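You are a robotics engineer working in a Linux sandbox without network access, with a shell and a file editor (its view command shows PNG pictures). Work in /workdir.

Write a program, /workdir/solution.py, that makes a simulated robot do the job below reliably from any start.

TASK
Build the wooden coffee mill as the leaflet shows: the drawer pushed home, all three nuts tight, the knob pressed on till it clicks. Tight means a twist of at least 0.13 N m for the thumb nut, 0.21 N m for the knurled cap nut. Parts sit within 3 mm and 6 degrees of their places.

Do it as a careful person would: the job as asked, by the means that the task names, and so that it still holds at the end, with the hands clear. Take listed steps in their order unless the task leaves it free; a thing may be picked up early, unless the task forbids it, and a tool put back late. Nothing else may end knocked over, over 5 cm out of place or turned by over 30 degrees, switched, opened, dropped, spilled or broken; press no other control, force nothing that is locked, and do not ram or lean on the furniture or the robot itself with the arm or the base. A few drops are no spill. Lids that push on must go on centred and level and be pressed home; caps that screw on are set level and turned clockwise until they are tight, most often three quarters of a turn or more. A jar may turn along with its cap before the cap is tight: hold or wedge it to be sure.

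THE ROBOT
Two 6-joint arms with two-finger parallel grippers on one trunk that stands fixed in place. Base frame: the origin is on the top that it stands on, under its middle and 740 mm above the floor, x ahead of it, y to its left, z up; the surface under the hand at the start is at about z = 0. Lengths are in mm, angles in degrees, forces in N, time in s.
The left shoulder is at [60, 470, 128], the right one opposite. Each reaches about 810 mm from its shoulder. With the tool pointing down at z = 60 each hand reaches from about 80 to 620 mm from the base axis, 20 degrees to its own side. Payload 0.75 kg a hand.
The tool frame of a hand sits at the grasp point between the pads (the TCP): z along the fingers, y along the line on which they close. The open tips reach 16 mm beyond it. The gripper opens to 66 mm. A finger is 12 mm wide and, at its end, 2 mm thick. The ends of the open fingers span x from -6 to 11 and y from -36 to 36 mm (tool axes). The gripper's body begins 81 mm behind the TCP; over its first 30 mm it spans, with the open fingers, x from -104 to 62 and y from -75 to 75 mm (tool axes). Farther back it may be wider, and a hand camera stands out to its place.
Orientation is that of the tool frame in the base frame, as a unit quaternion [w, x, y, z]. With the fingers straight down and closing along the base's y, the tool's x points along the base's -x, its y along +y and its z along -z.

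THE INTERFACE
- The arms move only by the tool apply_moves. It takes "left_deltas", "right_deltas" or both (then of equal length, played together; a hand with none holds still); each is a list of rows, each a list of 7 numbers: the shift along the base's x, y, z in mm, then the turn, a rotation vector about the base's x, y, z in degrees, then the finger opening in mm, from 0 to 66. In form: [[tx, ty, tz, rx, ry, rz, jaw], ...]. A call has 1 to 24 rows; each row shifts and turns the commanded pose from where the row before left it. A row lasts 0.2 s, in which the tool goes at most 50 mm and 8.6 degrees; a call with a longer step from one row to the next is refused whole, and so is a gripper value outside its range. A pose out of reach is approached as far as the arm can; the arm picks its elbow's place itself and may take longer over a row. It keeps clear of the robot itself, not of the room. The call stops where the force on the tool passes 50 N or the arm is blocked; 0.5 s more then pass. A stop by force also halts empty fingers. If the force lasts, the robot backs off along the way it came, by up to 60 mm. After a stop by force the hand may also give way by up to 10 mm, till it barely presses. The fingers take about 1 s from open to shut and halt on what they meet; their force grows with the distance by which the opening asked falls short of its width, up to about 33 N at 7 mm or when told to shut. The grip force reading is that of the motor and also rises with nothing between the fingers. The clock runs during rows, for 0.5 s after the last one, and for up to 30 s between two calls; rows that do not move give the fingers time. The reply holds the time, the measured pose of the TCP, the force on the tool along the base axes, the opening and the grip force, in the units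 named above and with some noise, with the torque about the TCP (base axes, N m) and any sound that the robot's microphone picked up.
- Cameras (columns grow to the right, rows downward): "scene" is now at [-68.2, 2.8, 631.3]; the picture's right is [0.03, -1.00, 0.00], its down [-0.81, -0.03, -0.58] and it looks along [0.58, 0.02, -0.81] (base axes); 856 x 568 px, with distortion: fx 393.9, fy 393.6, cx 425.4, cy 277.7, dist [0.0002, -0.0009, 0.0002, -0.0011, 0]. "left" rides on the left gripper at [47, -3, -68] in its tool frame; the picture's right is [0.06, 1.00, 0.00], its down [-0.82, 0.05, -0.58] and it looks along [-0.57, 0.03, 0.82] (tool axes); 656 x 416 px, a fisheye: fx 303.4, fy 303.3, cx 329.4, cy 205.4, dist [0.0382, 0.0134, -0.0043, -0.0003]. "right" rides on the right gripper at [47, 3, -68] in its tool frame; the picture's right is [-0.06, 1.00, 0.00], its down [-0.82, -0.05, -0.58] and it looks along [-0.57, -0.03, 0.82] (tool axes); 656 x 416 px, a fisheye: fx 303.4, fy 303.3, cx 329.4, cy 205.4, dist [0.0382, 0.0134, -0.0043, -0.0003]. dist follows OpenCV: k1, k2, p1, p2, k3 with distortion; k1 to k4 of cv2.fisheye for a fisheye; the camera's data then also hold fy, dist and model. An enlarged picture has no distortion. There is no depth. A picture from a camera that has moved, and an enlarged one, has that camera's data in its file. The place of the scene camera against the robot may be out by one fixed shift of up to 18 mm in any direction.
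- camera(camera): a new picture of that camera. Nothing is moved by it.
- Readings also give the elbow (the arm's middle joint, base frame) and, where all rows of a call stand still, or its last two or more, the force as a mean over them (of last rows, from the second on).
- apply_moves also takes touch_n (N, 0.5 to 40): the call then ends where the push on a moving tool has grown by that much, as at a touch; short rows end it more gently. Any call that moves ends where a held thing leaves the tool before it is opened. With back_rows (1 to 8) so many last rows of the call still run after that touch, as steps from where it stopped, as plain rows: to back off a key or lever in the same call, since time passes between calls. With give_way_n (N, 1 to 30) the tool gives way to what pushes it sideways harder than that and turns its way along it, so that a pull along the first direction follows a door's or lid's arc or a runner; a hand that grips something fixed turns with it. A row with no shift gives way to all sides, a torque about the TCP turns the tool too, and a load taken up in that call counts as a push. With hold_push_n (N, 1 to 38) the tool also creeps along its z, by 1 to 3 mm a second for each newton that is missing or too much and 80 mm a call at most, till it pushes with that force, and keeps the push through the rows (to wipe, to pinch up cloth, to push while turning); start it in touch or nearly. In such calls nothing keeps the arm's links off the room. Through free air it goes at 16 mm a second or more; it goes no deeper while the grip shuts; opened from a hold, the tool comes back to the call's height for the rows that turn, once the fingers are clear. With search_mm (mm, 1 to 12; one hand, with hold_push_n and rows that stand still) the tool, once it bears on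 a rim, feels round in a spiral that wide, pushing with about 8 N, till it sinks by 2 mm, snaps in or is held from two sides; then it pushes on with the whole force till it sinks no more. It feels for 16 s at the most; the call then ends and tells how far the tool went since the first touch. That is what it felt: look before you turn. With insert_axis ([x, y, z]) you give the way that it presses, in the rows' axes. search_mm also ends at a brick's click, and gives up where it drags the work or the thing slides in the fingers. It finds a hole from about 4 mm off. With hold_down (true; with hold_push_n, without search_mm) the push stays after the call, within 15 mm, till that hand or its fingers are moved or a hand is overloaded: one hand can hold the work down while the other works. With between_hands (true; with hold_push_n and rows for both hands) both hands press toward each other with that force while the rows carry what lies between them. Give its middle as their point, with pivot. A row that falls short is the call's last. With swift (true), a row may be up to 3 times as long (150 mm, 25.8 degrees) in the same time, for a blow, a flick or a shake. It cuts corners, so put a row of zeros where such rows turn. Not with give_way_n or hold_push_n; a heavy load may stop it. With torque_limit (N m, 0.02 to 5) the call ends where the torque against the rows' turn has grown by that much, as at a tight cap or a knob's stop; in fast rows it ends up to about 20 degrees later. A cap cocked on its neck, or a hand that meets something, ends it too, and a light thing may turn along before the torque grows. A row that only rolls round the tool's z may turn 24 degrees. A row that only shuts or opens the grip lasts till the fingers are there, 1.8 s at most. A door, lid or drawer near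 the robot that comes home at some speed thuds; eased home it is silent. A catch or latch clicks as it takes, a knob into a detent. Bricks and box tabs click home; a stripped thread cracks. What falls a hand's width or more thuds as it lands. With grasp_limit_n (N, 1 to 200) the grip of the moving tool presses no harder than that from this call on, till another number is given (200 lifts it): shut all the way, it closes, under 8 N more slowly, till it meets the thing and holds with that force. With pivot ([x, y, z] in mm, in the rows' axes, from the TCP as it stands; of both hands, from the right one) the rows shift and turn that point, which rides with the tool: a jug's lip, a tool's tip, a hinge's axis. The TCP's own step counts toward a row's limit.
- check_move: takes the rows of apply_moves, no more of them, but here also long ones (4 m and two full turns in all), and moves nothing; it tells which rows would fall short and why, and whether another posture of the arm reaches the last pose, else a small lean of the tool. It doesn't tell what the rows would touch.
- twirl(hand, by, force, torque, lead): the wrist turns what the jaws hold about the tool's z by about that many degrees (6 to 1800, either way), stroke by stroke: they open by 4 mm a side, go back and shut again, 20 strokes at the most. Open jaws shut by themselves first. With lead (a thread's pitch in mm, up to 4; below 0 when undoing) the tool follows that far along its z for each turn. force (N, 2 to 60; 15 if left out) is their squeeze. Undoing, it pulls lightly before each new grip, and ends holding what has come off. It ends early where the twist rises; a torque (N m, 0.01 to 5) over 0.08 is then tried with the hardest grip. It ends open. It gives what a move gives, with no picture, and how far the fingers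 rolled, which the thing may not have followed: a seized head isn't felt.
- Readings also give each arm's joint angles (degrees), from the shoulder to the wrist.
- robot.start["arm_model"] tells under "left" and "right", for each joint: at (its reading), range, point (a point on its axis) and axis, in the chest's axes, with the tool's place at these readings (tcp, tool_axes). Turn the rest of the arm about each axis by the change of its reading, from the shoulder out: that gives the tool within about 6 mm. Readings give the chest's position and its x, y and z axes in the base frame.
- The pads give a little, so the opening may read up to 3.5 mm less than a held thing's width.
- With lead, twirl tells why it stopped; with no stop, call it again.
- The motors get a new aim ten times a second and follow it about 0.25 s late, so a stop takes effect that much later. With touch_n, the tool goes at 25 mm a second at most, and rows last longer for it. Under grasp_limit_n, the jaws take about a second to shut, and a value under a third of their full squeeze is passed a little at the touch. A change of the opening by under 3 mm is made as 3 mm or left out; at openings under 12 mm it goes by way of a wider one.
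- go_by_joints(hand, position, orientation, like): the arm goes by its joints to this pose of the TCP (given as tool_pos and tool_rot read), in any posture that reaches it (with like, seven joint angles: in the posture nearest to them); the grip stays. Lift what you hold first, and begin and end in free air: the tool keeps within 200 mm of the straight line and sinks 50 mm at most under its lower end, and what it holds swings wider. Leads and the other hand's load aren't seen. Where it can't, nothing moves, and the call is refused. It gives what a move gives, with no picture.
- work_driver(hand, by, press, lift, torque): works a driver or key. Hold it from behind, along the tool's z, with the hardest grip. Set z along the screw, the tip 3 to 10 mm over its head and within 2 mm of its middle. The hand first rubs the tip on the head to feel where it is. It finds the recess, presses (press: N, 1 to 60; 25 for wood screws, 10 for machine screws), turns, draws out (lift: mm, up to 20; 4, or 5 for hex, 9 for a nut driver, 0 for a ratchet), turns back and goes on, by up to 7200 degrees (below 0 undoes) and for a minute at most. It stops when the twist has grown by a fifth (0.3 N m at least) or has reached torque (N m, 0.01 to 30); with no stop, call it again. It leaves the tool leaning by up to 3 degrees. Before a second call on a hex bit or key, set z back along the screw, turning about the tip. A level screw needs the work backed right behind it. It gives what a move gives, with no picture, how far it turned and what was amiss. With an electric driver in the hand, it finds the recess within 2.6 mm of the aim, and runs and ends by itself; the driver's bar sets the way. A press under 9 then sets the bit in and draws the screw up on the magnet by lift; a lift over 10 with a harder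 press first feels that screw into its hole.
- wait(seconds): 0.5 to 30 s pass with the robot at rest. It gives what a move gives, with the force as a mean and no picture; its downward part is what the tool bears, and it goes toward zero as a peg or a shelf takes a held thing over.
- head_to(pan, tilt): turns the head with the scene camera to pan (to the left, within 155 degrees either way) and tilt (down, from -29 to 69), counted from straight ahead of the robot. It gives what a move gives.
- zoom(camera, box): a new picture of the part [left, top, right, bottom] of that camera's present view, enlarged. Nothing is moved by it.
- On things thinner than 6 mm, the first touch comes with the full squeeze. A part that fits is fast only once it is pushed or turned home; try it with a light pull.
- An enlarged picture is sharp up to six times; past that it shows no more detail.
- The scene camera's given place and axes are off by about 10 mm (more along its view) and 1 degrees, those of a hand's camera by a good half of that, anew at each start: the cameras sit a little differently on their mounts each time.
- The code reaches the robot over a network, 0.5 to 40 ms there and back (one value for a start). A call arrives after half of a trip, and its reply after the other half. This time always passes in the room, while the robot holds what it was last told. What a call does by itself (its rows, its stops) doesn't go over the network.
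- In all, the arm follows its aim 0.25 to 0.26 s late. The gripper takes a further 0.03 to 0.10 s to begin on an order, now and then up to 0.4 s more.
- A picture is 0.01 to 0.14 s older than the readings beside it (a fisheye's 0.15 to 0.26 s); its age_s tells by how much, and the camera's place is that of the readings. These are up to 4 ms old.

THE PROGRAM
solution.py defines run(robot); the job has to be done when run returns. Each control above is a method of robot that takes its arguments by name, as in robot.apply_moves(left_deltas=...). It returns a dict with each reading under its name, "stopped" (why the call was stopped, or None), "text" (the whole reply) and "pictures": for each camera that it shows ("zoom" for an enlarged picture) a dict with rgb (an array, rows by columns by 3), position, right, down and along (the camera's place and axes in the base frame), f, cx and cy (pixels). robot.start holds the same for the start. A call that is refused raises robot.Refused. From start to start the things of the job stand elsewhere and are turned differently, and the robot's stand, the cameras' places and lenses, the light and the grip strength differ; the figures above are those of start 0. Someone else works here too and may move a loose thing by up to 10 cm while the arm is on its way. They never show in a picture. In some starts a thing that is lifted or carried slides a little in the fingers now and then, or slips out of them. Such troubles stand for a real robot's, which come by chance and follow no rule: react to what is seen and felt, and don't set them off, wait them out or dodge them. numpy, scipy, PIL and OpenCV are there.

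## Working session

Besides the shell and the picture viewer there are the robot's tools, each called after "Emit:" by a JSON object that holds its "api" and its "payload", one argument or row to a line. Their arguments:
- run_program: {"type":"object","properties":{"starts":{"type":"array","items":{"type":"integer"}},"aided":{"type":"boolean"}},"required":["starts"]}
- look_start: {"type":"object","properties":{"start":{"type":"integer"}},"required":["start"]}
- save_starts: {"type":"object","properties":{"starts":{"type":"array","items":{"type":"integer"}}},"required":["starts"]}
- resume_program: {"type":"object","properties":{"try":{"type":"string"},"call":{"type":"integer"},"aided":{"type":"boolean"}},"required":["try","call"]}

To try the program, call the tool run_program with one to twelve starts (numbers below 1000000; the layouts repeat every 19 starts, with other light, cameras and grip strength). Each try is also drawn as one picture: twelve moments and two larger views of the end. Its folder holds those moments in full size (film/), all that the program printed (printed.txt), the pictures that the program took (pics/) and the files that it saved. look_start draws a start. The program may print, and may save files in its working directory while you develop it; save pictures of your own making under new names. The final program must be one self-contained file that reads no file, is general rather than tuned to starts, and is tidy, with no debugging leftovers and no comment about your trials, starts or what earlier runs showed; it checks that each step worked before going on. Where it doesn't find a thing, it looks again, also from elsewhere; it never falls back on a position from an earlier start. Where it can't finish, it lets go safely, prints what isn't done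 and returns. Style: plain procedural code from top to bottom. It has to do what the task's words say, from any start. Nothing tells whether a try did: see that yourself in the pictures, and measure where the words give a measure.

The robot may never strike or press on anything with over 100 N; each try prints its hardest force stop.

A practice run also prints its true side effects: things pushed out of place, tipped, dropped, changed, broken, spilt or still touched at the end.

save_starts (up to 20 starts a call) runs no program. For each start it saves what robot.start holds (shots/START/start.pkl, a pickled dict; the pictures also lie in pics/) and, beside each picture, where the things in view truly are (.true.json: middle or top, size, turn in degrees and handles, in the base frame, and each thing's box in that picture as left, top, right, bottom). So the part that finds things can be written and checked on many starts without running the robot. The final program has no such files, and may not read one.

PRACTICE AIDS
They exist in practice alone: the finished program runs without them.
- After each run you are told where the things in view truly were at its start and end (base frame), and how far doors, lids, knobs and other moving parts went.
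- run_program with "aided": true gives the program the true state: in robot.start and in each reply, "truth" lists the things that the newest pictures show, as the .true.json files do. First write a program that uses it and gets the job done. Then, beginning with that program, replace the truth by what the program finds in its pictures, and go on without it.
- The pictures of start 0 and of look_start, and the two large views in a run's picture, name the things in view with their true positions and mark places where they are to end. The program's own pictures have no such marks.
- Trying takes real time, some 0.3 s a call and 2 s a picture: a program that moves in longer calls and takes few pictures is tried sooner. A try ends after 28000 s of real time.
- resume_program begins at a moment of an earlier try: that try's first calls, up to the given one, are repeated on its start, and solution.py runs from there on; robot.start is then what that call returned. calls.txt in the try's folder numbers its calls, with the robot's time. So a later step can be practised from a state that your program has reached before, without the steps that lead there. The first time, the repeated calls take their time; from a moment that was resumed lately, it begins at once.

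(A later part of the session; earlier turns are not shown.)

```bash
cd /workdir && cat src/e_arm.py src/c_parts.py exp/debug.py exp/full.py
```

```text
# ---------------------------------------------------------------- the arms
# Joint angles: the arm's bearing, the upper arm's lean, the elbow's bend, forearm roll, wrist bend, wrist roll.

HANDS = ('left', 'right')
LOWEST, HIGHEST = np.array([-170, -60, 26, -100, 14, -168]), np.array([170, 76, 158, 100, 122, 168])
STIFFNESS = np.array([0.75, 4.6, 4.0, 0.18, 0.65, 0.18])  # N m a degree
STILL = np.zeros(6)
state = {}


def ask(control, **arguments):
    reply = getattr(state['robot'], control)(**arguments)
    if 'left_tool_pos' in reply:
        state['reading'] = reply
    sounds = ''.join(line for line in reply['text'].split('\n') if 'heard' in line)
    state['clicked'] |= 'snap' in sounds or 'click' in sounds
    return reply


def reading(hand, name):
    return state['reading'][f'{hand}_{name}']


def learn_arms(start):
    state.update(shoulder={}, offsets={}, command={}, slack={}, jaw={}, lens={}, mount={})
    for hand in HANDS:
        model = start['arm_model'][hand]
        shoulder, elbow, wrist, tool = np.array([model['point'][i] for i in (1, 3, 5)] + [model['tcp']])
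        state['links'] = size(elbow - shoulder), size(wrist - elbow), size(tool - wrist)
        state['shoulder'][hand] = shoulder + start['chest position']
        state['offsets'][hand] = np.zeros(9)  # of the six joints, and of the shoulder's place
        state['jaw'][hand] = 66.0


def euler(axes, angles):
    angles = np.stack(angles, -1)
    matrices = Rotation.from_euler(axes, angles.reshape(-1, len(axes)), degrees=True).as_matrix()
    return matrices.reshape(angles.shape[:-1] + (3, 3))


def arm_pose(hand, angles, offsets=np.zeros(9)):
    """The tool's pose at these joint readings."""
    q = np.moveaxis(angles + offsets[:6], -1, 0)
    upper, fore = euler('ZY', (q[0], q[1])), euler('ZY', (q[0], q[1] + q[2]))
    T = np.zeros(upper.shape[:-2] + (4, 4)) + np.eye(4)
    T[..., :3, :3] = fore @ euler('ZYZ', q[3:])
    links = sum(length * link[..., :3, 2] for length, link in zip(state['links'], (upper, fore, T)))
    T[..., :3, 3] = state['shoulder'][hand] + offsets[6:] + links
    return T


def arm_angles(hand, T, offsets=np.zeros(9)):
    """The joint readings at which the tool has this pose."""
    upper, fore, last = state['links']
    x, y, z = np.moveaxis(T[..., :3, 3] - last * T[..., :3, 2] - state['shoulder'][hand] - offsets[6:], -1, 0)
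    bend = np.arccos(np.clip((x * x + y * y + z * z - upper ** 2 - fore ** 2) / (2 * upper * fore), -1, 1))
    lean = np.arctan2(np.hypot(x, y), z) - np.arctan2(fore * np.sin(bend), upper + fore * np.cos(bend))
    q = np.degrees([np.arctan2(y, x), lean, bend])
    W = euler('ZY', (q[0], q[1] + q[2])).swapaxes(-1, -2) @ T[..., :3, :3]
    wrist = [np.arctan2(W[..., 1, 2], W[..., 0, 2]), np.arccos(np.clip(W[..., 2, 2], -1, 1)),
             np.arctan2(W[..., 2, 1], -W[..., 2, 0])]
    return np.moveaxis(np.concatenate([q, np.degrees(wrist)]), 0, -1) - offsets[:6]


def angles_now(hand):
    T = pose(reading(hand, 'tool_pos'))
    T[:3, :3] = Rotation.from_quat(np.roll(reading(hand, 'tool_rot'), -1)).as_matrix()
    return arm_angles(hand, T)


def angles_for(hand, T):
    return arm_angles(hand, T, state['offsets'][hand])


def tool_at(hand, angles):
    return arm_pose(hand, angles, state['offsets'][hand])


def tool_now(hand):
    return tool_at(hand, angles_now(hand))


def within_reach(angles):
    return ((angles > LOWEST) & (angles < HIGHEST)).all(-1)


def pointing(place, yaw=0.0, pitch=0.0):
    """The fingers down, the camera looking toward yaw; pitch swings the fingers that way too."""
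    return flat(*place, yaw) @ pose(turn=(0, 180 - pitch, 0))


def stretch(angles):
    """How far the wrist is out from the shoulder."""
    return np.sin(np.radians([angles[1], angles[1] + angles[2]])) @ state['links'][:2]


def sag(angles):
    """How far each joint hangs beyond its command."""
    return np.array([0, max(stretch(angles) - 140, 0) / 310, 0.55, 0, 0, 0])


def friction(angles):
    """How far each joint trails its command."""
    return np.array([0.1, max(stretch(angles) - 40, 150) / 550, 0.45, 0.13, 0.14, 0.1])


def relax(hand):
    """Takes all push out of the arm: it gets a known command under which it stays where it is."""
    angles = angles_now(hand)
    state['slack'][hand] = np.zeros(6)
    state['command'][hand] = T = arm_pose(hand, angles - sag(angles))
    try:
        ask('go_by_joints', hand=hand, position=T[:3, 3].tolist(), like=list(reading(hand, 'joint angles')),
            orientation=np.roll(Rotation.from_matrix(T[:3, :3]).as_quat(), 1).tolist())
    except state['robot'].Refused:
        state['command'][hand] = arm_pose(hand, angles)


def play(hand, rows, **options):
    for first in range(0, len(rows), 24):
        deltas = [[*map(float, row), float(state['jaw'][hand])] for row in rows[first:first + 24]]
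        reply = ask('apply_moves', **{hand + '_deltas': deltas}, **options)
        for row in rows[first:first + 24]:
            state['command'][hand] = nudge(state['command'][hand], row)
        if reply['stopped'] or 'out of reach' in reply['text']:
            relax(hand)
            if 'left the tool' in reply['text'] and held_by(hand):
                raise Failed(f'the {held_by(hand)} slipped from the fingers')
            break
    return reply


def command_angles(hand, commands):
    """Takes the command through these joint angles."""
    poses, rows = [state['command'][hand], *arm_pose(hand, np.array(commands))], []
    for A, B in zip(poses, poses[1:]):
        move = gap(A, B)
        parts = int(max(size(move[:3]) / 49, size(move[3:]) / 8.5)) + 1
        rows += [move / parts] * parts
    return play(hand, rows + [STILL])


def follow(hand, way, step=40.0, keep=1.0):
    """Takes the arm from the first of these joint angles through the others, and takes up its slack as it goes.

    keep is the share that stays, from row to row, of what the command is ahead beyond the slack.
    """
    commands, slack = [], state['slack'][hand]
    ahead = arm_angles(hand, state['command'][hand]) + sag(way[0]) - slack - way[0]
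    for a, b in zip(way, way[1:]):
        poses = arm_pose(hand, np.linspace(a, b, 7))
        moves = np.array([gap(A, B) for A, B in zip(poses, poses[1:])])
        longest = max(np.linalg.norm(moves[:, :3], axis=1).max() / step, np.linalg.norm(moves[:, 3:], axis=1).max() / 7.5)
        count = int(6 * longest) + 1
        for angles in np.linspace(a, b, count + 1)[1:]:
            slack, ahead = np.clip(slack + 3 * (b - a) / count, -friction(angles), friction(angles)), keep * ahead
            commands.append(angles - sag(angles) + slack + ahead)
    state['slack'][hand] = slack
    return command_angles(hand, commands)


def bear_down(hand, angles, force):
    """Sets the command so that the joints, standing at these angles, press the fingertips straight down."""
    heights = carry(tool_at(hand, angles + np.vstack([np.zeros(6), 0.1 * np.eye(6)])), [TIP])[:, 0, 2]
    torques = force * np.degrees(heights[0] - heights[1:]) / 100
    start = arm_angles(hand, state['command'][hand])
    return command_angles(hand, np.linspace(start, angles - sag(angles) + torques / STIFFNESS, 4)[1:])


def roll(hand, angle, step=23.5, **options):
    """Turns the last joint alone; clockwise as seen from behind the hand."""
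    count = int(abs(angle) / step) + 1
    return play(hand, [np.r_[0, 0, 0, state['command'][hand][:3, 2] * angle / count]] * count + [STILL], **options)
# ---------------------------------------------------------------- the mill's parts, the other things, the hand
# A part's own frame lies on its axis, at its underside, as it sits in the mill. The case's front faces its -y.

def plain(body, bore=0.0):
    """A solid whose edges don't show, but for those of a bore within this radius."""
    return dict(body, edges=body['edges'][np.hypot(*body['edges'][:, :2].T) < bore], plain=True)


POSTS = (-50, 50)
CRANK_ARM = 80.0
KNOB_HEIGHT = 38.2
CASE_WALLS = [(-60, -56), (-30.6, -56), (-28.8, -53), (-28.8, 40), (28.8, 40), (28.8, -53), (30.6, -56), (60, -56),
              (60, 56), (-60, 56)]
COGS = polygon([18, 18, 15.9, 15.9], 10, -4.5)
SHAPES = {
    'case': [box(-68, 68, -64, 64, 0, 12, spacing=2, fillet=3.5), prism(CASE_WALLS, 12, 50, spacing=2),
             box(-60, 60, -56, 56, 50, 74, spacing=2), box(-63, 63, -59, 59, 74, 80, spacing=2, fillet=2.5),
             box(-25, 25, -56.3, -56, 56, 68, spacing=2),
             lathe([(4.2, 80), (26.9, 80), (26.9, 96), (24.8, 96), (23.3, 94), (23.3, 88), (5.4, 88), (4.2, 86.8)],
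                   spacing=1.5)]
    + [lathe([(0, 80), (5.9, 80), (5.9, 136, 1), (2.9, 136), (2.9, 154.7), (1.6, 156), (0, 156)], flat(x, 0, 0))
       for x in POSTS],
    'drawer': [prism(rectangle(-28, 28, 0, 94), 0, 36.2, holes=[rectangle(-24.3, 24.3, 3.5, 90.3)], fillet=1.2,
                     spacing=1.5),
               plain(box(-27, 27, 1, 93, 0, 4, spacing=3)), box(-29, 29, -8, 0, 0, 40.2, fillet=1.5, spacing=1.5),
               lathe([(0, 8), (5.8, 8), (5.8, 16.7), (9.7, 19, 0.6), (9.7, 30.1, 1.5), (0, 30.1)],
                     pose((0, 0, 20.3), (90, 0, 0)))],
    'shaft': [lathe([(0, 0), (4, 0), (4, 7), (15, 7), (8, 25), (6, 25), (6, 87.6), (5.55, 88.1), (0, 88.1)]),
              prism(polygon([4.68], 6, 30), 86, 100.1, bevel=0.84, spacing=0.7),
              lathe([(0, 100), (2.95, 100), (2.95, 109.6), (1.6, 111), (0, 111)], spacing=0.7)],
    'ring': [lathe([(16, 0), (22.95, 0), (22.95, 18.9), (17.95, 18.9), (12.75, 11.85)])]
    + [box(-4.05, 4.05, a, b, 1, 6.6, fillet=0.5) for a, b in ((22, 26.1), (-26.1, -22))],
    'hopper': [lathe([(27.45, 0), (30.8, 0), (30.8, 19.4), (38.8, 29.3), (38.8, 49.3, 0.8), (35.6, 49.3), (35.6, 29.4),
                      (27.45, 19.3)], spacing=1.5)],
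    'bridge': [lathe([(6.3, 0), (12.95, 0, 0.8), (12.95, 10.1, 0.8), (6.3, 10.1)])]
    + [lathe([(3.5, 0), (9.95, 0, 0.8), (9.95, 10.1, 0.8), (3.5, 10.1)], flat(x, 0, 0)) for x in POSTS]
    + [box(a, b, -6.7, 6.7, 0, 9.7, fillet=0.8) for a, b in ((-44, -9), (9, 44))],
    'thumb nut': [prism(polygon([11.5, 11.18, 10.83, 11.18], 12), 0, 13.1, bevel=0.5, spacing=0.7),
                  plain(lathe([(3.23, 0), (5, 0), (5, 13.1), (3.23, 13.1)], spacing=0.5), 4)],
    'collar': [lathe([(6.4, 1), (7.4, 0), (9.9, 0), (10.4, 0.5), (10.4, 12.5), (9.9, 13), (7.4, 13), (6.4, 12)],
                     spacing=0.7)],
    'wheel': [prism(COGS, 0, 9, holes=[COGS * 0.36], bevel=0.5, spacing=0.7)],
    'crank': [lathe([(6, 0, 1), (10.95, 0, 1), (10.95, 13.2, 1), (6, 13.2, 1)]),
              plain(prism(polygon([7.5], 6, 30), 0, 13.2, holes=[polygon([4.85], 6, 30)], spacing=0.7), 5.2),
              box(10, 78, -5.85, 5.85, 0.5, 8.9, fillet=1.5),
              lathe([(0, 0.3), (9.9, 0.3, 1), (9.9, 9, 1), (3.5, 9), (3.5, 24.2), (2.5, 25.2), (0, 25.2)],
                    flat(CRANK_ARM, 0, 0), spacing=0.7)],
    'cap nut': [prism(polygon([12.1, 11.78, 11.4, 11.78], 12), 0, 11, bevel=0.5, spacing=0.7),
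                lathe([(0, 11), (11.15, 11), (9.15, 15.9, SMOOTH), (3.9, 19.3, SMOOTH), (0, 19.4)], spacing=0.7)],
    'knob': [lathe([(3.8, 17), (3.8, 1), (4.8, 0), (11.8, 0), (12.4, 0.6), (12.4, 18), (14.8, 25.2, 3), (14.8, 32.1),
                    (8.9, 38.2), (0, 38.2), (0, 17)])],
    'block': [lathe([(4.4, 0), (27.8, 0, 0.5), (27.8, 16, 0.5), (4.4, 16)], spacing=1.5)],
    'leaflet': [box(-222, 222, -10, 312, -5, 0, at=pose(turn=(63, 0, 0)), spacing=4)],
}

# The straight edges of the finger on the tool's +y side, with its pad at y = 0.
FINGER_EDGES = np.array([
    [(7.65, -0.11, 16.25), (-2.23, -0.11, 15.8)], [(7.65, -0.11, 16.25), (15.09, 4.05, -23.44)],
    [(-2.23, -0.11, 15.8), (-24.7, 6.13, -45.3)], [(7.65, 1.62, 16.25), (15.17, 19.66, -23.44)],
    [(1.24, 1.62, -0.7), (4.9, 3.7, -20.55)], [(1.24, 1.62, -0.7), (-3.49, 3.7, -20.94)]])
TIP = np.array([2.7, 0, 16.0])


def finger_solids(side):
    """One finger as wedges that widen toward its root, with its pad at y = 0."""
    wedges = []
    for near, far, x0, x1 in ((0, 4, -3.5, 8.3), (4, 12, -6.5, 10), (12, 24, -11, 12.5), (24, 42, -18, 16),
                              (42, 62, -25, 20), (62, 97, -35, 30)):
        back = [min(1.8 + 0.45 * v, 42) for v in (near, far)]
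        outline = [(0, 16 - far), (back[1], 16 - far), (back[0], 16 - near), (0, 16 - near)]
        outline = [(side * y, z) for y, z in outline][::side]
        wedges.append(prism(outline, x0, x1, at=pose(turn=120 * unit([1, 1, 1])), spacing=3 + far / 20))
    return wedges


def finger_screen(side):
    """A plate through one finger that hides from the hand's camera what that finger hides."""
    back, far = (a + (b - a) * 80 / (a[2] - b[2]) for a, b in FINGER_EDGES[[3, 2]] * [1, side, 1])
    corners = np.array([(8.3, 0.3 * side, 16.8), back + X, far - X, (-2.9, -0.5 * side, 16.6)])
    at = pose(corners[0])
    normal = unit(np.cross(back - corners[0], far - corners[0]))
    at[:3, :3] = np.array([unit(back - corners[0]), np.cross(normal, unit(back - corners[0])), normal]).T
    return prism(carry(inv(at), corners)[:, :2], -0.4, 0.4, at=at, spacing=10)


FINGERS = {side: finger_solids(side) for side in (-1, 1)}
SCREENS = {side: [finger_screen(side)] for side in (-1, 1)}
PALM = [box(-36, 36, -78, 78, -135, -81, spacing=8), box(-108, -36, -30, 30, -165, -81, spacing=10),
        box(34, 66, -18, 18, -110, -56, spacing=6), lathe([(0, -245), (48, -245), (48, -135), (0, -135)], spacing=15)]


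def pair(fingers, opening):
    return [body for side in (-1, 1) for body in placed(fingers[side], pose((0, side * opening / 2, 0)))]


def hand_solids(opening):
    return pair(FINGERS, opening) + PALM
import pickle,time,copy
from PIL import Image
np.set_printoptions(precision=2,suppress=True,linewidth=200)
DBG=dict(n=0,views=[],t0=time.time(),calls=[],truth={})
LOG=open('log.txt','w')
def say(*a): _print(f"[{DBG['n']}]",*a,file=LOG,flush=True)
_print=print
def print(*a): say('PRINT',*a); _print(f"[{DBG['n']}]",*a)
_ask=ask
def ask(control,**k):
    t=time.time(); r=_ask(control,**k); DBG['n']+=1; DBG.setdefault('times',[]).append((DBG['n'],control,time.time()-t,r.get('clock')))
    for t in r.get('truth',[]) if isinstance(r.get('truth'),list) else []: DBG['truth'][t['name']]=t; DBG['truths']=[u for u in DBG.get('truths',[]) if u['name']!=t['name'] or t['name']=='thumb nut' and size(np.subtract(u['centre'],t['centre']))>15]+[t]
    DBG['calls'].append((DBG['n'],control,k,{a:b for a,b in r.items() if a not in('pictures','text','truth')}))
    if 'left_tool_pos' in r and control!='camera': DBG['lastmove']=DBG['n']-DBG.get('skew',0)
    if r['stopped']: say('STOPPED',control,r['stopped'])
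    extra=[l for l in r['text'].split('\n') if l.split(':')[0] not in robot_keys()]
    if extra and control not in('zoom','camera'): say('TEXT',' | '.join(extra)[:400])
    return r
def robot_keys(): return {'clock','chest position','chest axes','head pan, tilt',''}|{f'{h}_{k}' for h in HANDS for k in('tool_pos','tool_rot','ft_force','ft_torque','finger_gap','grip_force','joint angles','elbow','mean force')}|{f"{h} joints allow a turn about the tool's z of" for h in HANDS}
def keep(v,hand):
    if 'n' in v: return v
    v['n']=DBG['n']; v['hand']=hand; hand=hand if hand in HANDS else 'left'
    DBG['views'].append(dict({k:v[k] for k in('at','f','centre','fisheye','n','hand')},jpg=cv2.imencode('.jpg',v['rgb'],[1,97,cv2.IMWRITE_JPEG_SAMPLING_FACTOR,cv2.IMWRITE_JPEG_SAMPLING_FACTOR_444])[1],q=angles_now(hand),tool=tool_now(hand),gap=reading(hand,'finger_gap'),things=copy.deepcopy(things),fits=[]))
    return v
_hand_view=hand_view
def hand_view(hand,*a,**k): return keep(_hand_view(hand,*a,**k),hand)
_zoom_in=zoom_in
def zoom_in(w,*a,**k): return keep(_zoom_in(w,*a,**k),w['camera'])
_fit_among=fit_among
def fit_among(solids,T,view,*a,**k):
    r=_fit_among(solids,T,view,*a,**k); kind=next((n for n,s in SHAPES.items() if s[0] is solids[0]),'mix')
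    for v in DBG['views'][-3:]:
        if view.get('n')==v['n']: v['fits'].append((kind,r[0],r[1],T[0]))
    return r
_fit_near=fit_near
def fit_near(solids,T,view,*a,**k):
    t=time.time(); r=_fit_near(solids,T,view,*a,**k); T=T[0]; kind=next((n for n,s in SHAPES.items() if s is solids),'mix')
    say('fit',kind,'share %.2f'%r[1],'moved',gap(T,r[0]),'%.1fs'%(time.time()-t))
    for v in DBG['views'][-3:]:
        if view.get('n')==v['n']: v['fits'].append((kind,r[0],r[1],T))
    return r
def dump():
    pickle.dump(dict(views=DBG['views'],calls=DBG['calls'],times=DBG.get('times'),things=things,state={k:v for k,v in state.items() if k not in('robot','reading','lens','scene')}),open('log.pkl','wb'))
    print('real time',round(time.time()-DBG['t0']),{c:(sum(t[1]==c for t in DBG['times']),round(sum(t[2] for t in DBG['times'] if t[1]==c))) for c in {t[1] for t in DBG.get('times',[])}},'began',time.strftime('%X',time.gmtime(DBG['t0'])))
TRUE={'mill case':'case','burr shaft':'shaft','ring burr':'ring','mill hopper':'hopper','bearing bridge':'bridge','nylon collar':'collar','notched wheel':'wheel','mill crank':'crank','mill drawer':'drawer','thumb nut':'thumb nut','knurled cap nut':'cap nut','crank knob':'knob','shaft block':'block','leaflet':'leaflet'}
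def from_truth(truth):
    z0=next(t['foot_top_z'][0] for t in truth if t['name']=='mill case'); out={}
    for t in truth:
        kind=TRUE[t['name']]; name=kind
        if kind=='thumb nut': name='thumb nut 2' if 'thumb nut 1' in out else 'thumb nut 1'
        d=all_dots(SHAPES[kind]); mid=(d.min(0)+d.max(0))/2
        T=flat(*(np.array(t['centre'])-[0,0,z0]),t['yaw'])
        if kind in('thumb nut','cap nut'): T=T@flat(0,0,0,12)
        if kind=='wheel': T=T@flat(0,0,0,-4)
        if kind=='knob': T=T@pose(turn=(0,-82,0))
        if kind=='block' and t['tilt']==90: T=T@pose(turn=(90,0,0))
        out[name]=dict(kind=kind,at=T@pose(-mid))
    return out
def begin(robot):
    state.update(robot=robot,reading=robot.start); learn_arms(robot.start)
    things.update(from_truth(robot.start['truth']))
    for hand in HANDS: calibrate_mount(hand,robot.start['pictures'][hand]); say(hand,'mount',state['mount'][hand][:3,3])
    for hand in HANDS: relax(hand)
def checkpoint(tag=''):
    pickle.dump(dict(things=things,state={k:v for k,v in state.items() if k not in('robot','reading')}),open(f'cp{DBG["n"]}.pkl','wb')); say('CHECKPOINT',tag,'resume at',DBG.get('lastmove'),round(state['reading']['clock'],1))
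def restore(robot,run,n,call=None):
    import glob
    d=pickle.load(open(f'/workdir/runs/{run}/cp{n}.pkl','rb')); things.update(d['things']); state.update(d['state'],robot=robot,reading=robot.start); DBG['n']=call or n; state.setdefault('slack',{h:np.zeros(6) for h in HANDS})
_play=play
def play(hand,rows,**k):
    a=tool_now(hand); r=_play(hand,rows,**k)
    if DBG.get('verbose',True): say('  move',hand,len(rows),'cmd',np.sum(rows,0)[:3],'got',gap(a,tool_now(hand))[:3],'at',tool_now(hand)[:3,3],'F',np.array(reading(hand,'ft_force')),'gap',reading(hand,'finger_gap'),k or '')
    return r
_roll=roll
def roll(hand,angle,*a,**k):
    v=DBG.get('verbose',True); DBG['verbose']=False; r=_roll(hand,angle,*a,**k); DBG['verbose']=v
    say('  roll',round(angle),'q',angles_now(hand),'at',tool_now(hand)[:3,3],'F',reading(hand,'ft_force'),'T',reading(hand,'ft_torque'),reading(hand,'finger_gap'),reading(hand,'grip_force')); return r
def truth_find(name):
    T=from_truth(list(DBG['truth'].values())) if 'nut' not in name or 'cap' in name else None
    r=ask('camera',camera='scene'); T=from_truth(r['truth']+([] if any(t['name']=='mill case' for t in r['truth']) else [DBG['truth']['mill case']]))
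    c=[t['at'] for t in T.values() if t['kind']==things[name]['kind']]
    if c: note_place(name,at=min(c,key=lambda at:size(at[:3,3]-place_of(name)[:3,3]))); say('truth_find',name,place_of(name)[:3,3])
def again(f,*a):
    for k in range(3):
        try: return f(*a)
        except Failed as e:
            say('FAILED',e)
            if 'is not where' not in str(e) or 'case' in str(e): raise
            for h in HANDS: park(h)
            truth_find(str(e)[4:].split(' is not')[0])
_fit_at=fit_at
def fit_at(view,kind,spot,*a):
    r=_fit_at(view,kind,spot,*a); say('FIT_AT',view['camera'],kind,spot[:2],'%.2f'%r[0],r[1][:3,3],round(tilt_of(r[1]))); return r
_run=run
def run(robot):
  try: _run(robot)
  except Exception:
    import traceback; print(traceback.format_exc()[-700:])
  finally: checkpoint(); dump()
_survey=survey
def survey():
    _survey()
    if 'mill case' not in DBG['truth']: return
    TR=from_truth(DBG['truths']); K=TR['case']['at']@inv(place_of('case')); out=[]
    for n,t in things.items():
        if 'at' not in t: out.append(n+' MISSING'); continue
        mid=all_dots(shape_of(n)).mean(0); e=min([size(carry(v['at'],mid)-carry(t['at'],mid)) for v in TR.values() if v['kind']==t['kind']] or [-1])
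        if e>6: out.append(f'{n} {e:.0f}')
    print('survey off:',out,'case',gap(TR['case']['at'],place_of('case'))[[0,1,5]],round(time.time()-DBG['t0']),'s')
```

```bash
cd /workdir && cat lg.py && python3 lg.py 31_0 845 885 | cut -c1-220
```

```text
# lg.py run_start from to [regex] : compact log lines
import sys,glob,re
r,_,s=sys.argv[1].partition('_'); a,b=int(sys.argv[2]),int(sys.argv[3]); pat=sys.argv[4] if len(sys.argv)>4 else '.'
for d in sorted(glob.glob(f'/workdir/runs/{int(r):03d}_start{s or "*"}')):
  if not s: print('==',d.split('start')[1])
  for l in open(d+'/log.txt'):
    m=re.match(r'\[(\d+)\]',l)
    if m and a<=int(m[1])<=b and re.search(pat,l):
        l=re.sub(r'\[([-\d. e+]+ [-\d. e+]*)\]',lambda m:'['+' '.join(('%.1f'%float(x)).replace('.0','').replace('0.','.',abs(float(x))<.95) if abs(float(x))<20 else '%.0f'%float(x) for x in m[1].split())+']',l)
        print(re.sub(' +',' ',l.strip())[:200])
[845] move left 4 cmd [-.3 -.1 -4.1] got [1.1 .6 -4.1] at [104 14.4 220] F [.2 -2.6 4.8] gap 28.4
[846] move left 3 cmd [-1.9 -.5 -2.2] got [-1.1 -.7 -2] at [103 13.7 218] F [-.5 -2.9 5.5] gap 28.4
[848] fit knob share 0.36 moved [.1 -.4 0 -.8 -.2 0] 0.3s
[848] fit mix share 0.34 moved [-.4 -.4 -.8 .1 .3 -0] 0.6s
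[848] fit crank share 0.57 moved [-.8 .7 -0 -.4 -.4 .4] 0.2s
[848] rel [-.1 .2 1 -.6 -.4 0]
[850] move left 3 cmd [0 0 0] got [-0 .3 -.5] at [103 14 218] F [.2 2.1 -2.2] gap 38.5
[851] move left 6 cmd [-8 26 22] got [-6 22 21] at [97 36 239] F [-.3 -10.2 .6] gap 38.5
[852] move left 21 cmd [212 440 -14.8] got [224 435 -8.3] at [321 471 231] F [7.4 -.9 5.1] gap 38.5
[853] move right 16 cmd [-180 395 78] got [-176 392 79] at [144 -78 307] F [-2.6 -12.4 -9.8] gap 66.1
[854] fit mix share 0.36 moved [.7 -1.4 -1.6 .1 -.4 .4] 0.7s
[854] crank 0.3811213638114244 124.5769490633214 44.09418373916783
[855] move right 10 cmd [6 17.6 -81] got [6 17.2 -78] at [150 -61 230] F [.9 1.9 5.1] gap 34.9
[857] fit mix share 0.40 moved [-.6 -.3 .3 0 -0 -.1] 0.7s
[857] fit cap nut share 0.35 moved [0 -.1 -.2 -.3 .2 14] 0.3s
[857] nut [-.4 .5 -.8 -.6 -.5 -31]
[858] move right 5 cmd [-2.2 -.5 -8.9] got [-.9 -.7 -11.6] at [149 -62 218] F [1.2 5.2 5] gap 34.9
[859] move right 5 cmd [.1 -.2 -7.4] got [-1.3 1.4 -14.7] at [147 -61 203] F [2.5 14.5 4.4] gap 34.9
[859] off [-.9 .8 .8 .2 .3 -0]
[860] move right 3 cmd [0 0 0] got [.5 -.7 -.1] at [148 -61 203] F [3.2 14.4 6] gap 22.0 {'grasp_limit_n': 15}
[861] roll -91 q [78 24 67 .1 89 -48] at [149 -62 204] F [-0.1, -4.3, -2.1] T [0.34, -0.14, -0.04] 21.8 15.2
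[862] move right 3 cmd [0 0 0] got [-.4 0 .2] at [148 -62 204] F [.9 5.4 .7] gap 34.7 {'grasp_limit_n': 200}
[863] move right 6 cmd [.5 2.1 32] got [-.6 1.1 37] at [148 -61 241] F [-2.7 -11.5 -6.9] gap 34.7
[864] move right 10 cmd [-5.7 -25 74] got [-2.9 -19.4 65] at [145 -80 307] F [.1 .3 -5.3] gap 34.7
[865] move right 3 cmd [0 0 0] got [-.4 -.4 .9] at [144 -81 307] F [.8 .8 -5.7] gap 65.9
[866] fit mix share 0.39 moved [1 -.4 -2 -.1 -.1 .2] 0.7s
[866] crank 0.30341306421529596 -149.9381957479203 129.61558321463335
[867] move right 6 cmd [-64 -16.9 -53] got [-63 -18.1 -48] at [81 -99 259] F [1.2 11.2 5.7] gap 65.9
[869] fit mix share 0.43 moved [.7 .7 .2 .2 -.1 -.1] 0.7s
[869] fit crank share 0.27 moved [-.4 1 0 -.1 0 1.2] 0.2s
[870] move right 3 cmd [0 0 0] got [-.5 -.2 -0] at [81 -99 259] F [.5 7 1.1] gap 0.0
[871] move right 5 cmd [0 .3 -12] got [.2 .3 -12.9] at [81 -99 246] F [.9 13.4 5.7] gap 0.0
[872] move right 5 cmd [-1.2 -0 -5.4] got [-.6 -.2 -4.2] at [80 -99 242] F [1.3 12.5 5.2] gap 0.0
[873] move right 4 cmd [.6 .2 -3.7] got [-.3 -0 -3.3] at [80 -99 239] F [.6 10.8 4.4] gap 0.0
[874] move right 5 cmd [.8 -0 -9.2] got [.4 -.9 -6.5] at [80 -100 232] F [-.4 10.7 8.8] gap 0.0
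[875] TEXT heard: snap
[875] move right 5 cmd [.1 2.9 -13.4] got [-.7 .5 -1.3] at [80 -99 231] F [.3 -9.3 12.8] gap 0.0
[876] contact [-.5 -.9 .7 .5 .3 -.3]
[877] move right 4 cmd [.1 -.8 -3.4] got [-.1 .2 0] at [79 -100 231] F [-.8 5.1 4.2] gap 0.0
[877] pressed 4 [-.1 .2 0 -0 -0 0]
[878] move right 4 cmd [-.1 .3 3.7] got [0 -.3 0] at [79 -100 231] F [.7 6.7 4] gap 0.0
[880] move right 6 cmd [.1 1.4 31] got [-.3 0 33] at [79 -100 264] F [0 -10.4 -6.5] gap 0.0
[881] move right 5 cmd [66 17.9 40] got [65 19.7 42] at [144 -80 306] F [-2.5 -12.6 -10.1] gap 0.0
[882] move right 3 cmd [0 0 0] got [-.4 .4 .1] at [144 -80 306] F [-1.8 -7.3 -4.6] gap 66.1
[883] fit mix share 0.38 moved [-.3 -.9 -.5 -.2 .1 .1] 0.7s
[883] crank 0.3077351991712672 -150.5343667837102 129.08258052545983
[884] move right 8 cmd [4.1 19.6 -79] got [4.8 18.4 -77] at [148 -62 229] F [-.2 1.5 4.7] gap 34.9
```

```bash
cd /workdir && python3 lg.py 31_4 0 2000 'twists|=====|PRINT' | head -30; python3 lg.py 31_ 0 2000 'twists' 
```

```text
[73] PRINT survey off: ['drawer 7'] case [2.5 -1.2 .2] 160 s
[113] ===== drawer 3.7985062006795904 right pitch 30.0
[173] ===== shaft 1.682979911868887e-05 right pitch 0.0
[203] ===== ring 3.845801467809865 left pitch 15.0
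[278] PRINT Trying again, as the ring does not go on.
[312] ===== ring 3.5350945984024262 left pitch 15.0
[346] ===== hopper 3.607743378266148 left pitch 30.0
[383] ===== bridge 0.6775345643602977 right pitch 15.0
[418] ===== thumb nut 1 0.37234971425191804 left pitch 0.0
[493] PRINT Trying again, as the case is not where it was.
[536] twists [0 .2 .2 .2 .2 .2 .3 .3 .2 .2 .2 .3 .2 .3 .3 .4]
[543] PRINT Trying again, as the case is not where it was.
[551] PRINT Trying again, as the case is nowhere to be seen.
[559] PRINT Trying again, as the case is nowhere to be seen.
[567] PRINT Trying again, as the case is nowhere to be seen.
[575] PRINT Stopped: the case is nowhere to be seen. Not done: thumb nut 1, thumb nut 2, collar, wheel, crank, cap nut, knob
[576] PRINT real time 1192 {'apply_moves': (359, 762), 'zoom': (116, 127), 'camera': (75, 74), 'go_by_joints': (21, 25), 'head_to': (5, 5)} began 09:53:27
== 0
[460] twists [0 .1 .1 .2 .4]
[562] twists [0 .4]
[768] twists [0 .1 .1 .2 .3 .3 .3 .4 .4 .5]
== 14
== 2
[641] twists [0 .2 .4]
[736] twists [0 .3 .4]
[968] twists [0 .1 .3 .3 .3 .4 .5]
== 4
[536] twists [0 .2 .2 .2 .2 .2 .3 .3 .2 .2 .2 .3 .2 .3 .3 .4]
```

```bash
cd /workdir && cat src/h_zfind.py | sed -n 95,244p; cat ed.py; cat an18.py sim.py cp.py
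```

```text
    dots = carry(T, all_dots(SHAPES[kind]))
    low, high = dots.min(0), dots.max(0)
    yaws = FACETS.get(kind, [0])
    if tilt % 180 or kind in PERIOD:
        yaws = np.arange(0, 360 if tilt % 180 else PERIOD[kind], np.clip(800 / size((high - low)[:2]), 5, 20))
    return [flat(*spot[:2], -low[2], yaw) @ pose((low + high) * [-0.5, -0.5, 0]) @ T for yaw in yaws]


def fit_at(view, kind, spot, spread=ON_TABLE):
    """Enlarges the view on a spot and fits a thing of this kind there. Returns how sure that is, and the pose."""
    dots, free = all_dots(SHAPES[kind]), free_pixels(view).astype(np.float32)
    length = np.ptp(dots, axis=0).max()
    within, fits = 8 + 0.3 * length, []
    ways = [rests(kind, spot, tilt) for tilt in RESTS.get(kind, [0, 90])]
    close = zoom_in(view, carry(np.concatenate(ways), dots[::10]).reshape(-1, 3), within + 5)
    for poses in ways:
        at, share = fit_near(SHAPES[kind], poses, close, within, spread, solids_around() + ROBOT)
        pixels = project(view, carry(at, dots))
        fits.append((share * (0.7 if fits else 1) * min(1.0, (sample(free, pixels) * in_frame(view, pixels)).mean() / 0.7), at))
        if fits[-1][0] > SURE:
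            break
    return max(fits, key=lambda fit: fit[0])


def fit_leaflet(view):
    """The upright pose at which the leaflet's ink matches the picture best, and how well, up to 1."""
    sheet = np.stack(np.meshgrid(np.arange(-202.5, 203, 15), np.arange(284.5, -1, -15), 0.0), -1).reshape(-1, 3)
    ink = np.array([float(digit) for digit in INK if digit.isdigit()])
    sheet, dark = carry(SHAPES['leaflet'][0]['at'], sheet), -soft(view['tone'].mean(2), 3)

    def match(places, step):
        poses = np.tile(np.eye(4), (len(places), 1, 1))
        poses[:, :3, :3], poses[:, :2, 3] = euler('Z', [places[:, 2]]), places[:, :2]
        pixels = project(view, carry(poses, sheet[::step]))
        seen, values = in_frame(view, pixels), sample(dark, pixels)
        values = (values - (values * seen).sum(1, keepdims=True) / (seen.sum(1, keepdims=True) + 1e-9)) * seen
        return unit(values) @ unit(ink[::step] - ink[::step].mean())

    spots = GRID[::5, ::5].reshape(-1, 3)
    spots = spots[in_frame(view, project(view, spots)) & (np.linalg.norm(spots, axis=1) < 850)]
    places = [np.c_[spots[:, :2], bearing(spots.T) - 90 + turn] for turn in range(-45, 46, 6)]
    scores = np.concatenate([match(some, 5) for some in places])
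    steps = np.stack(np.meshgrid(*[np.arange(-2, 3)] * 3), -1).reshape(-1, 3) * [3, 3, 1.5]
    places = (np.vstack(places)[np.argsort(-scores)[:30], None] + steps).reshape(-1, 3)
    scores = match(places, 1)
    x, y, yaw = places[scores.argmax()]
    return flat(x, y, 0, yaw), scores.max()


def head_view(pan):
    for hand in HANDS:
        park(hand)
    ask('head_to', pan=pan, tilt=64)
    view = as_view(ask('camera', camera='scene')['pictures']['scene'])
    return dict(view, camera='scene', at=view['at'] @ state['head'])


def correct_head(view, seen, true):
    """Takes the head's camera to sit so that what it saw at one pose is at the other."""
    state['head'] = state['head'] @ inv(view['at']) @ true @ inv(seen) @ view['at']
    view['at'] = true @ inv(seen) @ view['at']


def find_case():
    for pan in PANS:
        view = head_view(pan)
        for _, spot in likely_spots(view, 'case'):
            share, at = fit_at(view, 'case', spot, (30, 30, 30, 3, 3, 20))
            if share > ENOUGH:
                note_place('case', at=flat(*at[:2, 3], 0, yaw_of(at)))
                correct_head(view, at, place_of('case'))
                return view
    raise Failed('the case is nowhere to be seen')


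def find_leaflet():
    best = 0.5
    for pan in PANS:
        at, match = fit_leaflet(head_view(pan))
        if match > best:
            best = match
            note_place('leaflet', at=at)
        if best > 0.75:
            return


def vantage_views(near):
    """One view of the table after another: from the head, and from the hands, beginning near this point."""
    yield head_view(0)
    yield from map(hand_view, lookouts(near, 260, 2))
    yield from map(head_view, PANS[1:])
    spots = table_spots(-60)
    while len(spots):
        near = spots[np.linalg.norm(spots - near, axis=1).argmin()]
        spots = spots[np.linalg.norm(spots - near, axis=1) > 220]
        yield from map(hand_view, lookouts(near, 260, 1))


def look_closer(name, point):
    if min(distance(body, carry(inv(body['at']), point)) for body in solids_around() + ROBOT) < 3:
        return
    for hand in lookouts(point, 200, 2, (15, 0, 30)):
        share, at = fit_at(hand_view(hand), things[name]['kind'], point)
        if share > FAIR:
            note_place(name, at=at)
        if not FAIR / 2 < share <= FAIR:
            return


def search(names, near):
    """Finds these things on the table. What a view leaves in doubt, a hand goes to look at."""
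    for number, view in enumerate(vantage_views(near)):
        doubts = []
        for name in missing(names):
            kind, guesses = things[name]['kind'], []
            for score, spot in likely_spots(view, kind):
                share, at = fit_at(view, kind, spot)
                if share > SURE and (number == 0 or view['camera'] in HANDS):
                    note_place(name, at=at)
                    break
                if share > 0.05:
                    guesses.append((score * share, share, name, carry(at, all_dots(SHAPES[kind]).mean(0))))
            doubts += sorted(guesses, key=lambda guess: -guess[0])[:2]
        for _, _, name, point in sorted(doubts, key=lambda doubt: -doubt[1]):
            if missing([name]):
                look_closer(name, point)
        if not missing(names) or number > 1 and not missing(SEATS):
            return
    raise Failed(f'the {missing(names)[0]} is nowhere to be seen')


def survey():
    """Finds everything on the table, and calibrates the cameras and the arms on the way."""
    names = sorted([*SEATS, 'block'], key=lambda name: list(TINTS).index(name.rstrip(' 12')))
    things.update({name: dict(kind=name.rstrip(' 12')) for name in ['case', 'leaflet', *names]})
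    for hand in HANDS:
        calibrate_mount(hand, state['robot'].start['pictures'][hand])
    for hand in HANDS:
        relax(hand)
    learn_table()
    view = find_case()
    find_leaflet()
    first = place_of('case')
    calibrate_arms()
    case = place_of('case')
    correct_head(view, min(spun(first, (0, 180)), key=lambda at: abs(gap(at, case)[5])), case)
    find_leaflet()
    learn_table()
    search(names, case[:3, 3] + 120 * unit(case[:3, 3]))
    learn_table()
def sub(path, old, new, cnt=1):
    path='/workdir/'+path; s=open(path).read(); assert old in s,(path,old); open(path,'w').write(s.replace(old,new,cnt))
def redef(path, name, new):
    import re
    path='/workdir/'+path; s=open(path).read(); a=s.index(f'def {name}('); m=re.search(r'\n\n\n(?=\S)',s[a:]); b=a+m.start() if m else len(s.rstrip('\n'))
    open(path,'w').write(s[:a]+new.strip('\n')+s[b:] if new else s[:a]+s[b+3:])
exec(open('sim.py').read())
def say(*a): pass
for s in map(int,sys.argv[1:]):
    setup(s); learn_table(); t=time.time(); out=[]
    for goal,bl in work_places():
        state['work place']=goal
        for n in bl:
            p=plan_relay(n,lambda at:0); out.append(f'aside {n} {p[0]:.1f}')
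            if p[0]<np.inf: note_place(n,at=p[-1])
        c=best_grip('case',place_of('case'),goal[None],[0*Z,25*Z]); out.append(f'slide {goal[:2,3].round()} {yaw_of(goal):.0f} {c[0]:.1f}')
        if c[0]<np.inf: note_place('case',at=goal); break
    for n in SEATS:
        if n not in things: things[n]=dict(kind=n.rstrip(' 12'))
        else:
            p=plan_for(n,place_of(n)); o=f'{n} {p[0]:.1f}'
            if p[0]>8:
                r=plan_relay(n,lambda at:plan_for(n,at)[0]); o+=f' R{r[0]:.1f}'
            out.append(o)
        note_place(n,seat=in_case(seat_of(n)))
    print(s,'%.0fs'%(time.time()-t),' | '.join(out),flush=True)
exec(open('/workdir/dev.py').read())
import copy
_d=open('/workdir/exp/debug.py').read()
exec(_d[_d.index('TRUE='):_d.index('def begin')])
def setup(s):
    S=pickle.load(open(f'/workdir/shots/{s}/start.pkl','rb')); things.clear(); state.clear(); state['reading']=S; learn_arms(S)
    T=json.load(open(f'/workdir/shots/{s}/pics/000_scene.true.json'))['things']
    for h in HANDS:
        for t in json.load(open(f'/workdir/shots/{s}/pics/000_{h}.true.json'))['things']:
            if not any(u['centre']==t['centre'] for u in T): T.append(t)
    things.update(from_truth(T)); return S
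exec(open('/workdir/dev.py').read())
import copy
def say(*a): print(*a)
def checkpoint(*a): pass
def at_cp(run,n):
    d=pickle.load(open(rundir(run)+f'/cp{n}.pkl','rb')); things.clear(); state.clear(); things.update(d['things']); state.update(d['state'])
    state['reading']=[c[3] for c in logof(run)['calls'] if c[0]<=n and 'left_tool_pos' in c[3]][-1]
def plot(extra=(),out='m.png'):
    im=np.full((900,1300,3),255,np.uint8); P=lambda p:(int(650-p[1]),int(700-p[0]))
    cv2.polylines(im,[np.array([P(p) for p in state['table'][:,0]])],True,(0,200,0))
    for c,S in [((0,0,0),solids_around()+ROBOT)]+[((255,0,0),e) for e in extra]:
        for p in all_dots(S): cv2.circle(im,P(p),0,c)
    for n in things:
        if 'at' in things[n]: cv2.putText(im,n,P(place_of(n)[:3,3]+[0,-20,0]),0,.5,(0,0,255))
    Image.fromarray(im).resize((975,675),Image.LANCZOS).save(out)
```

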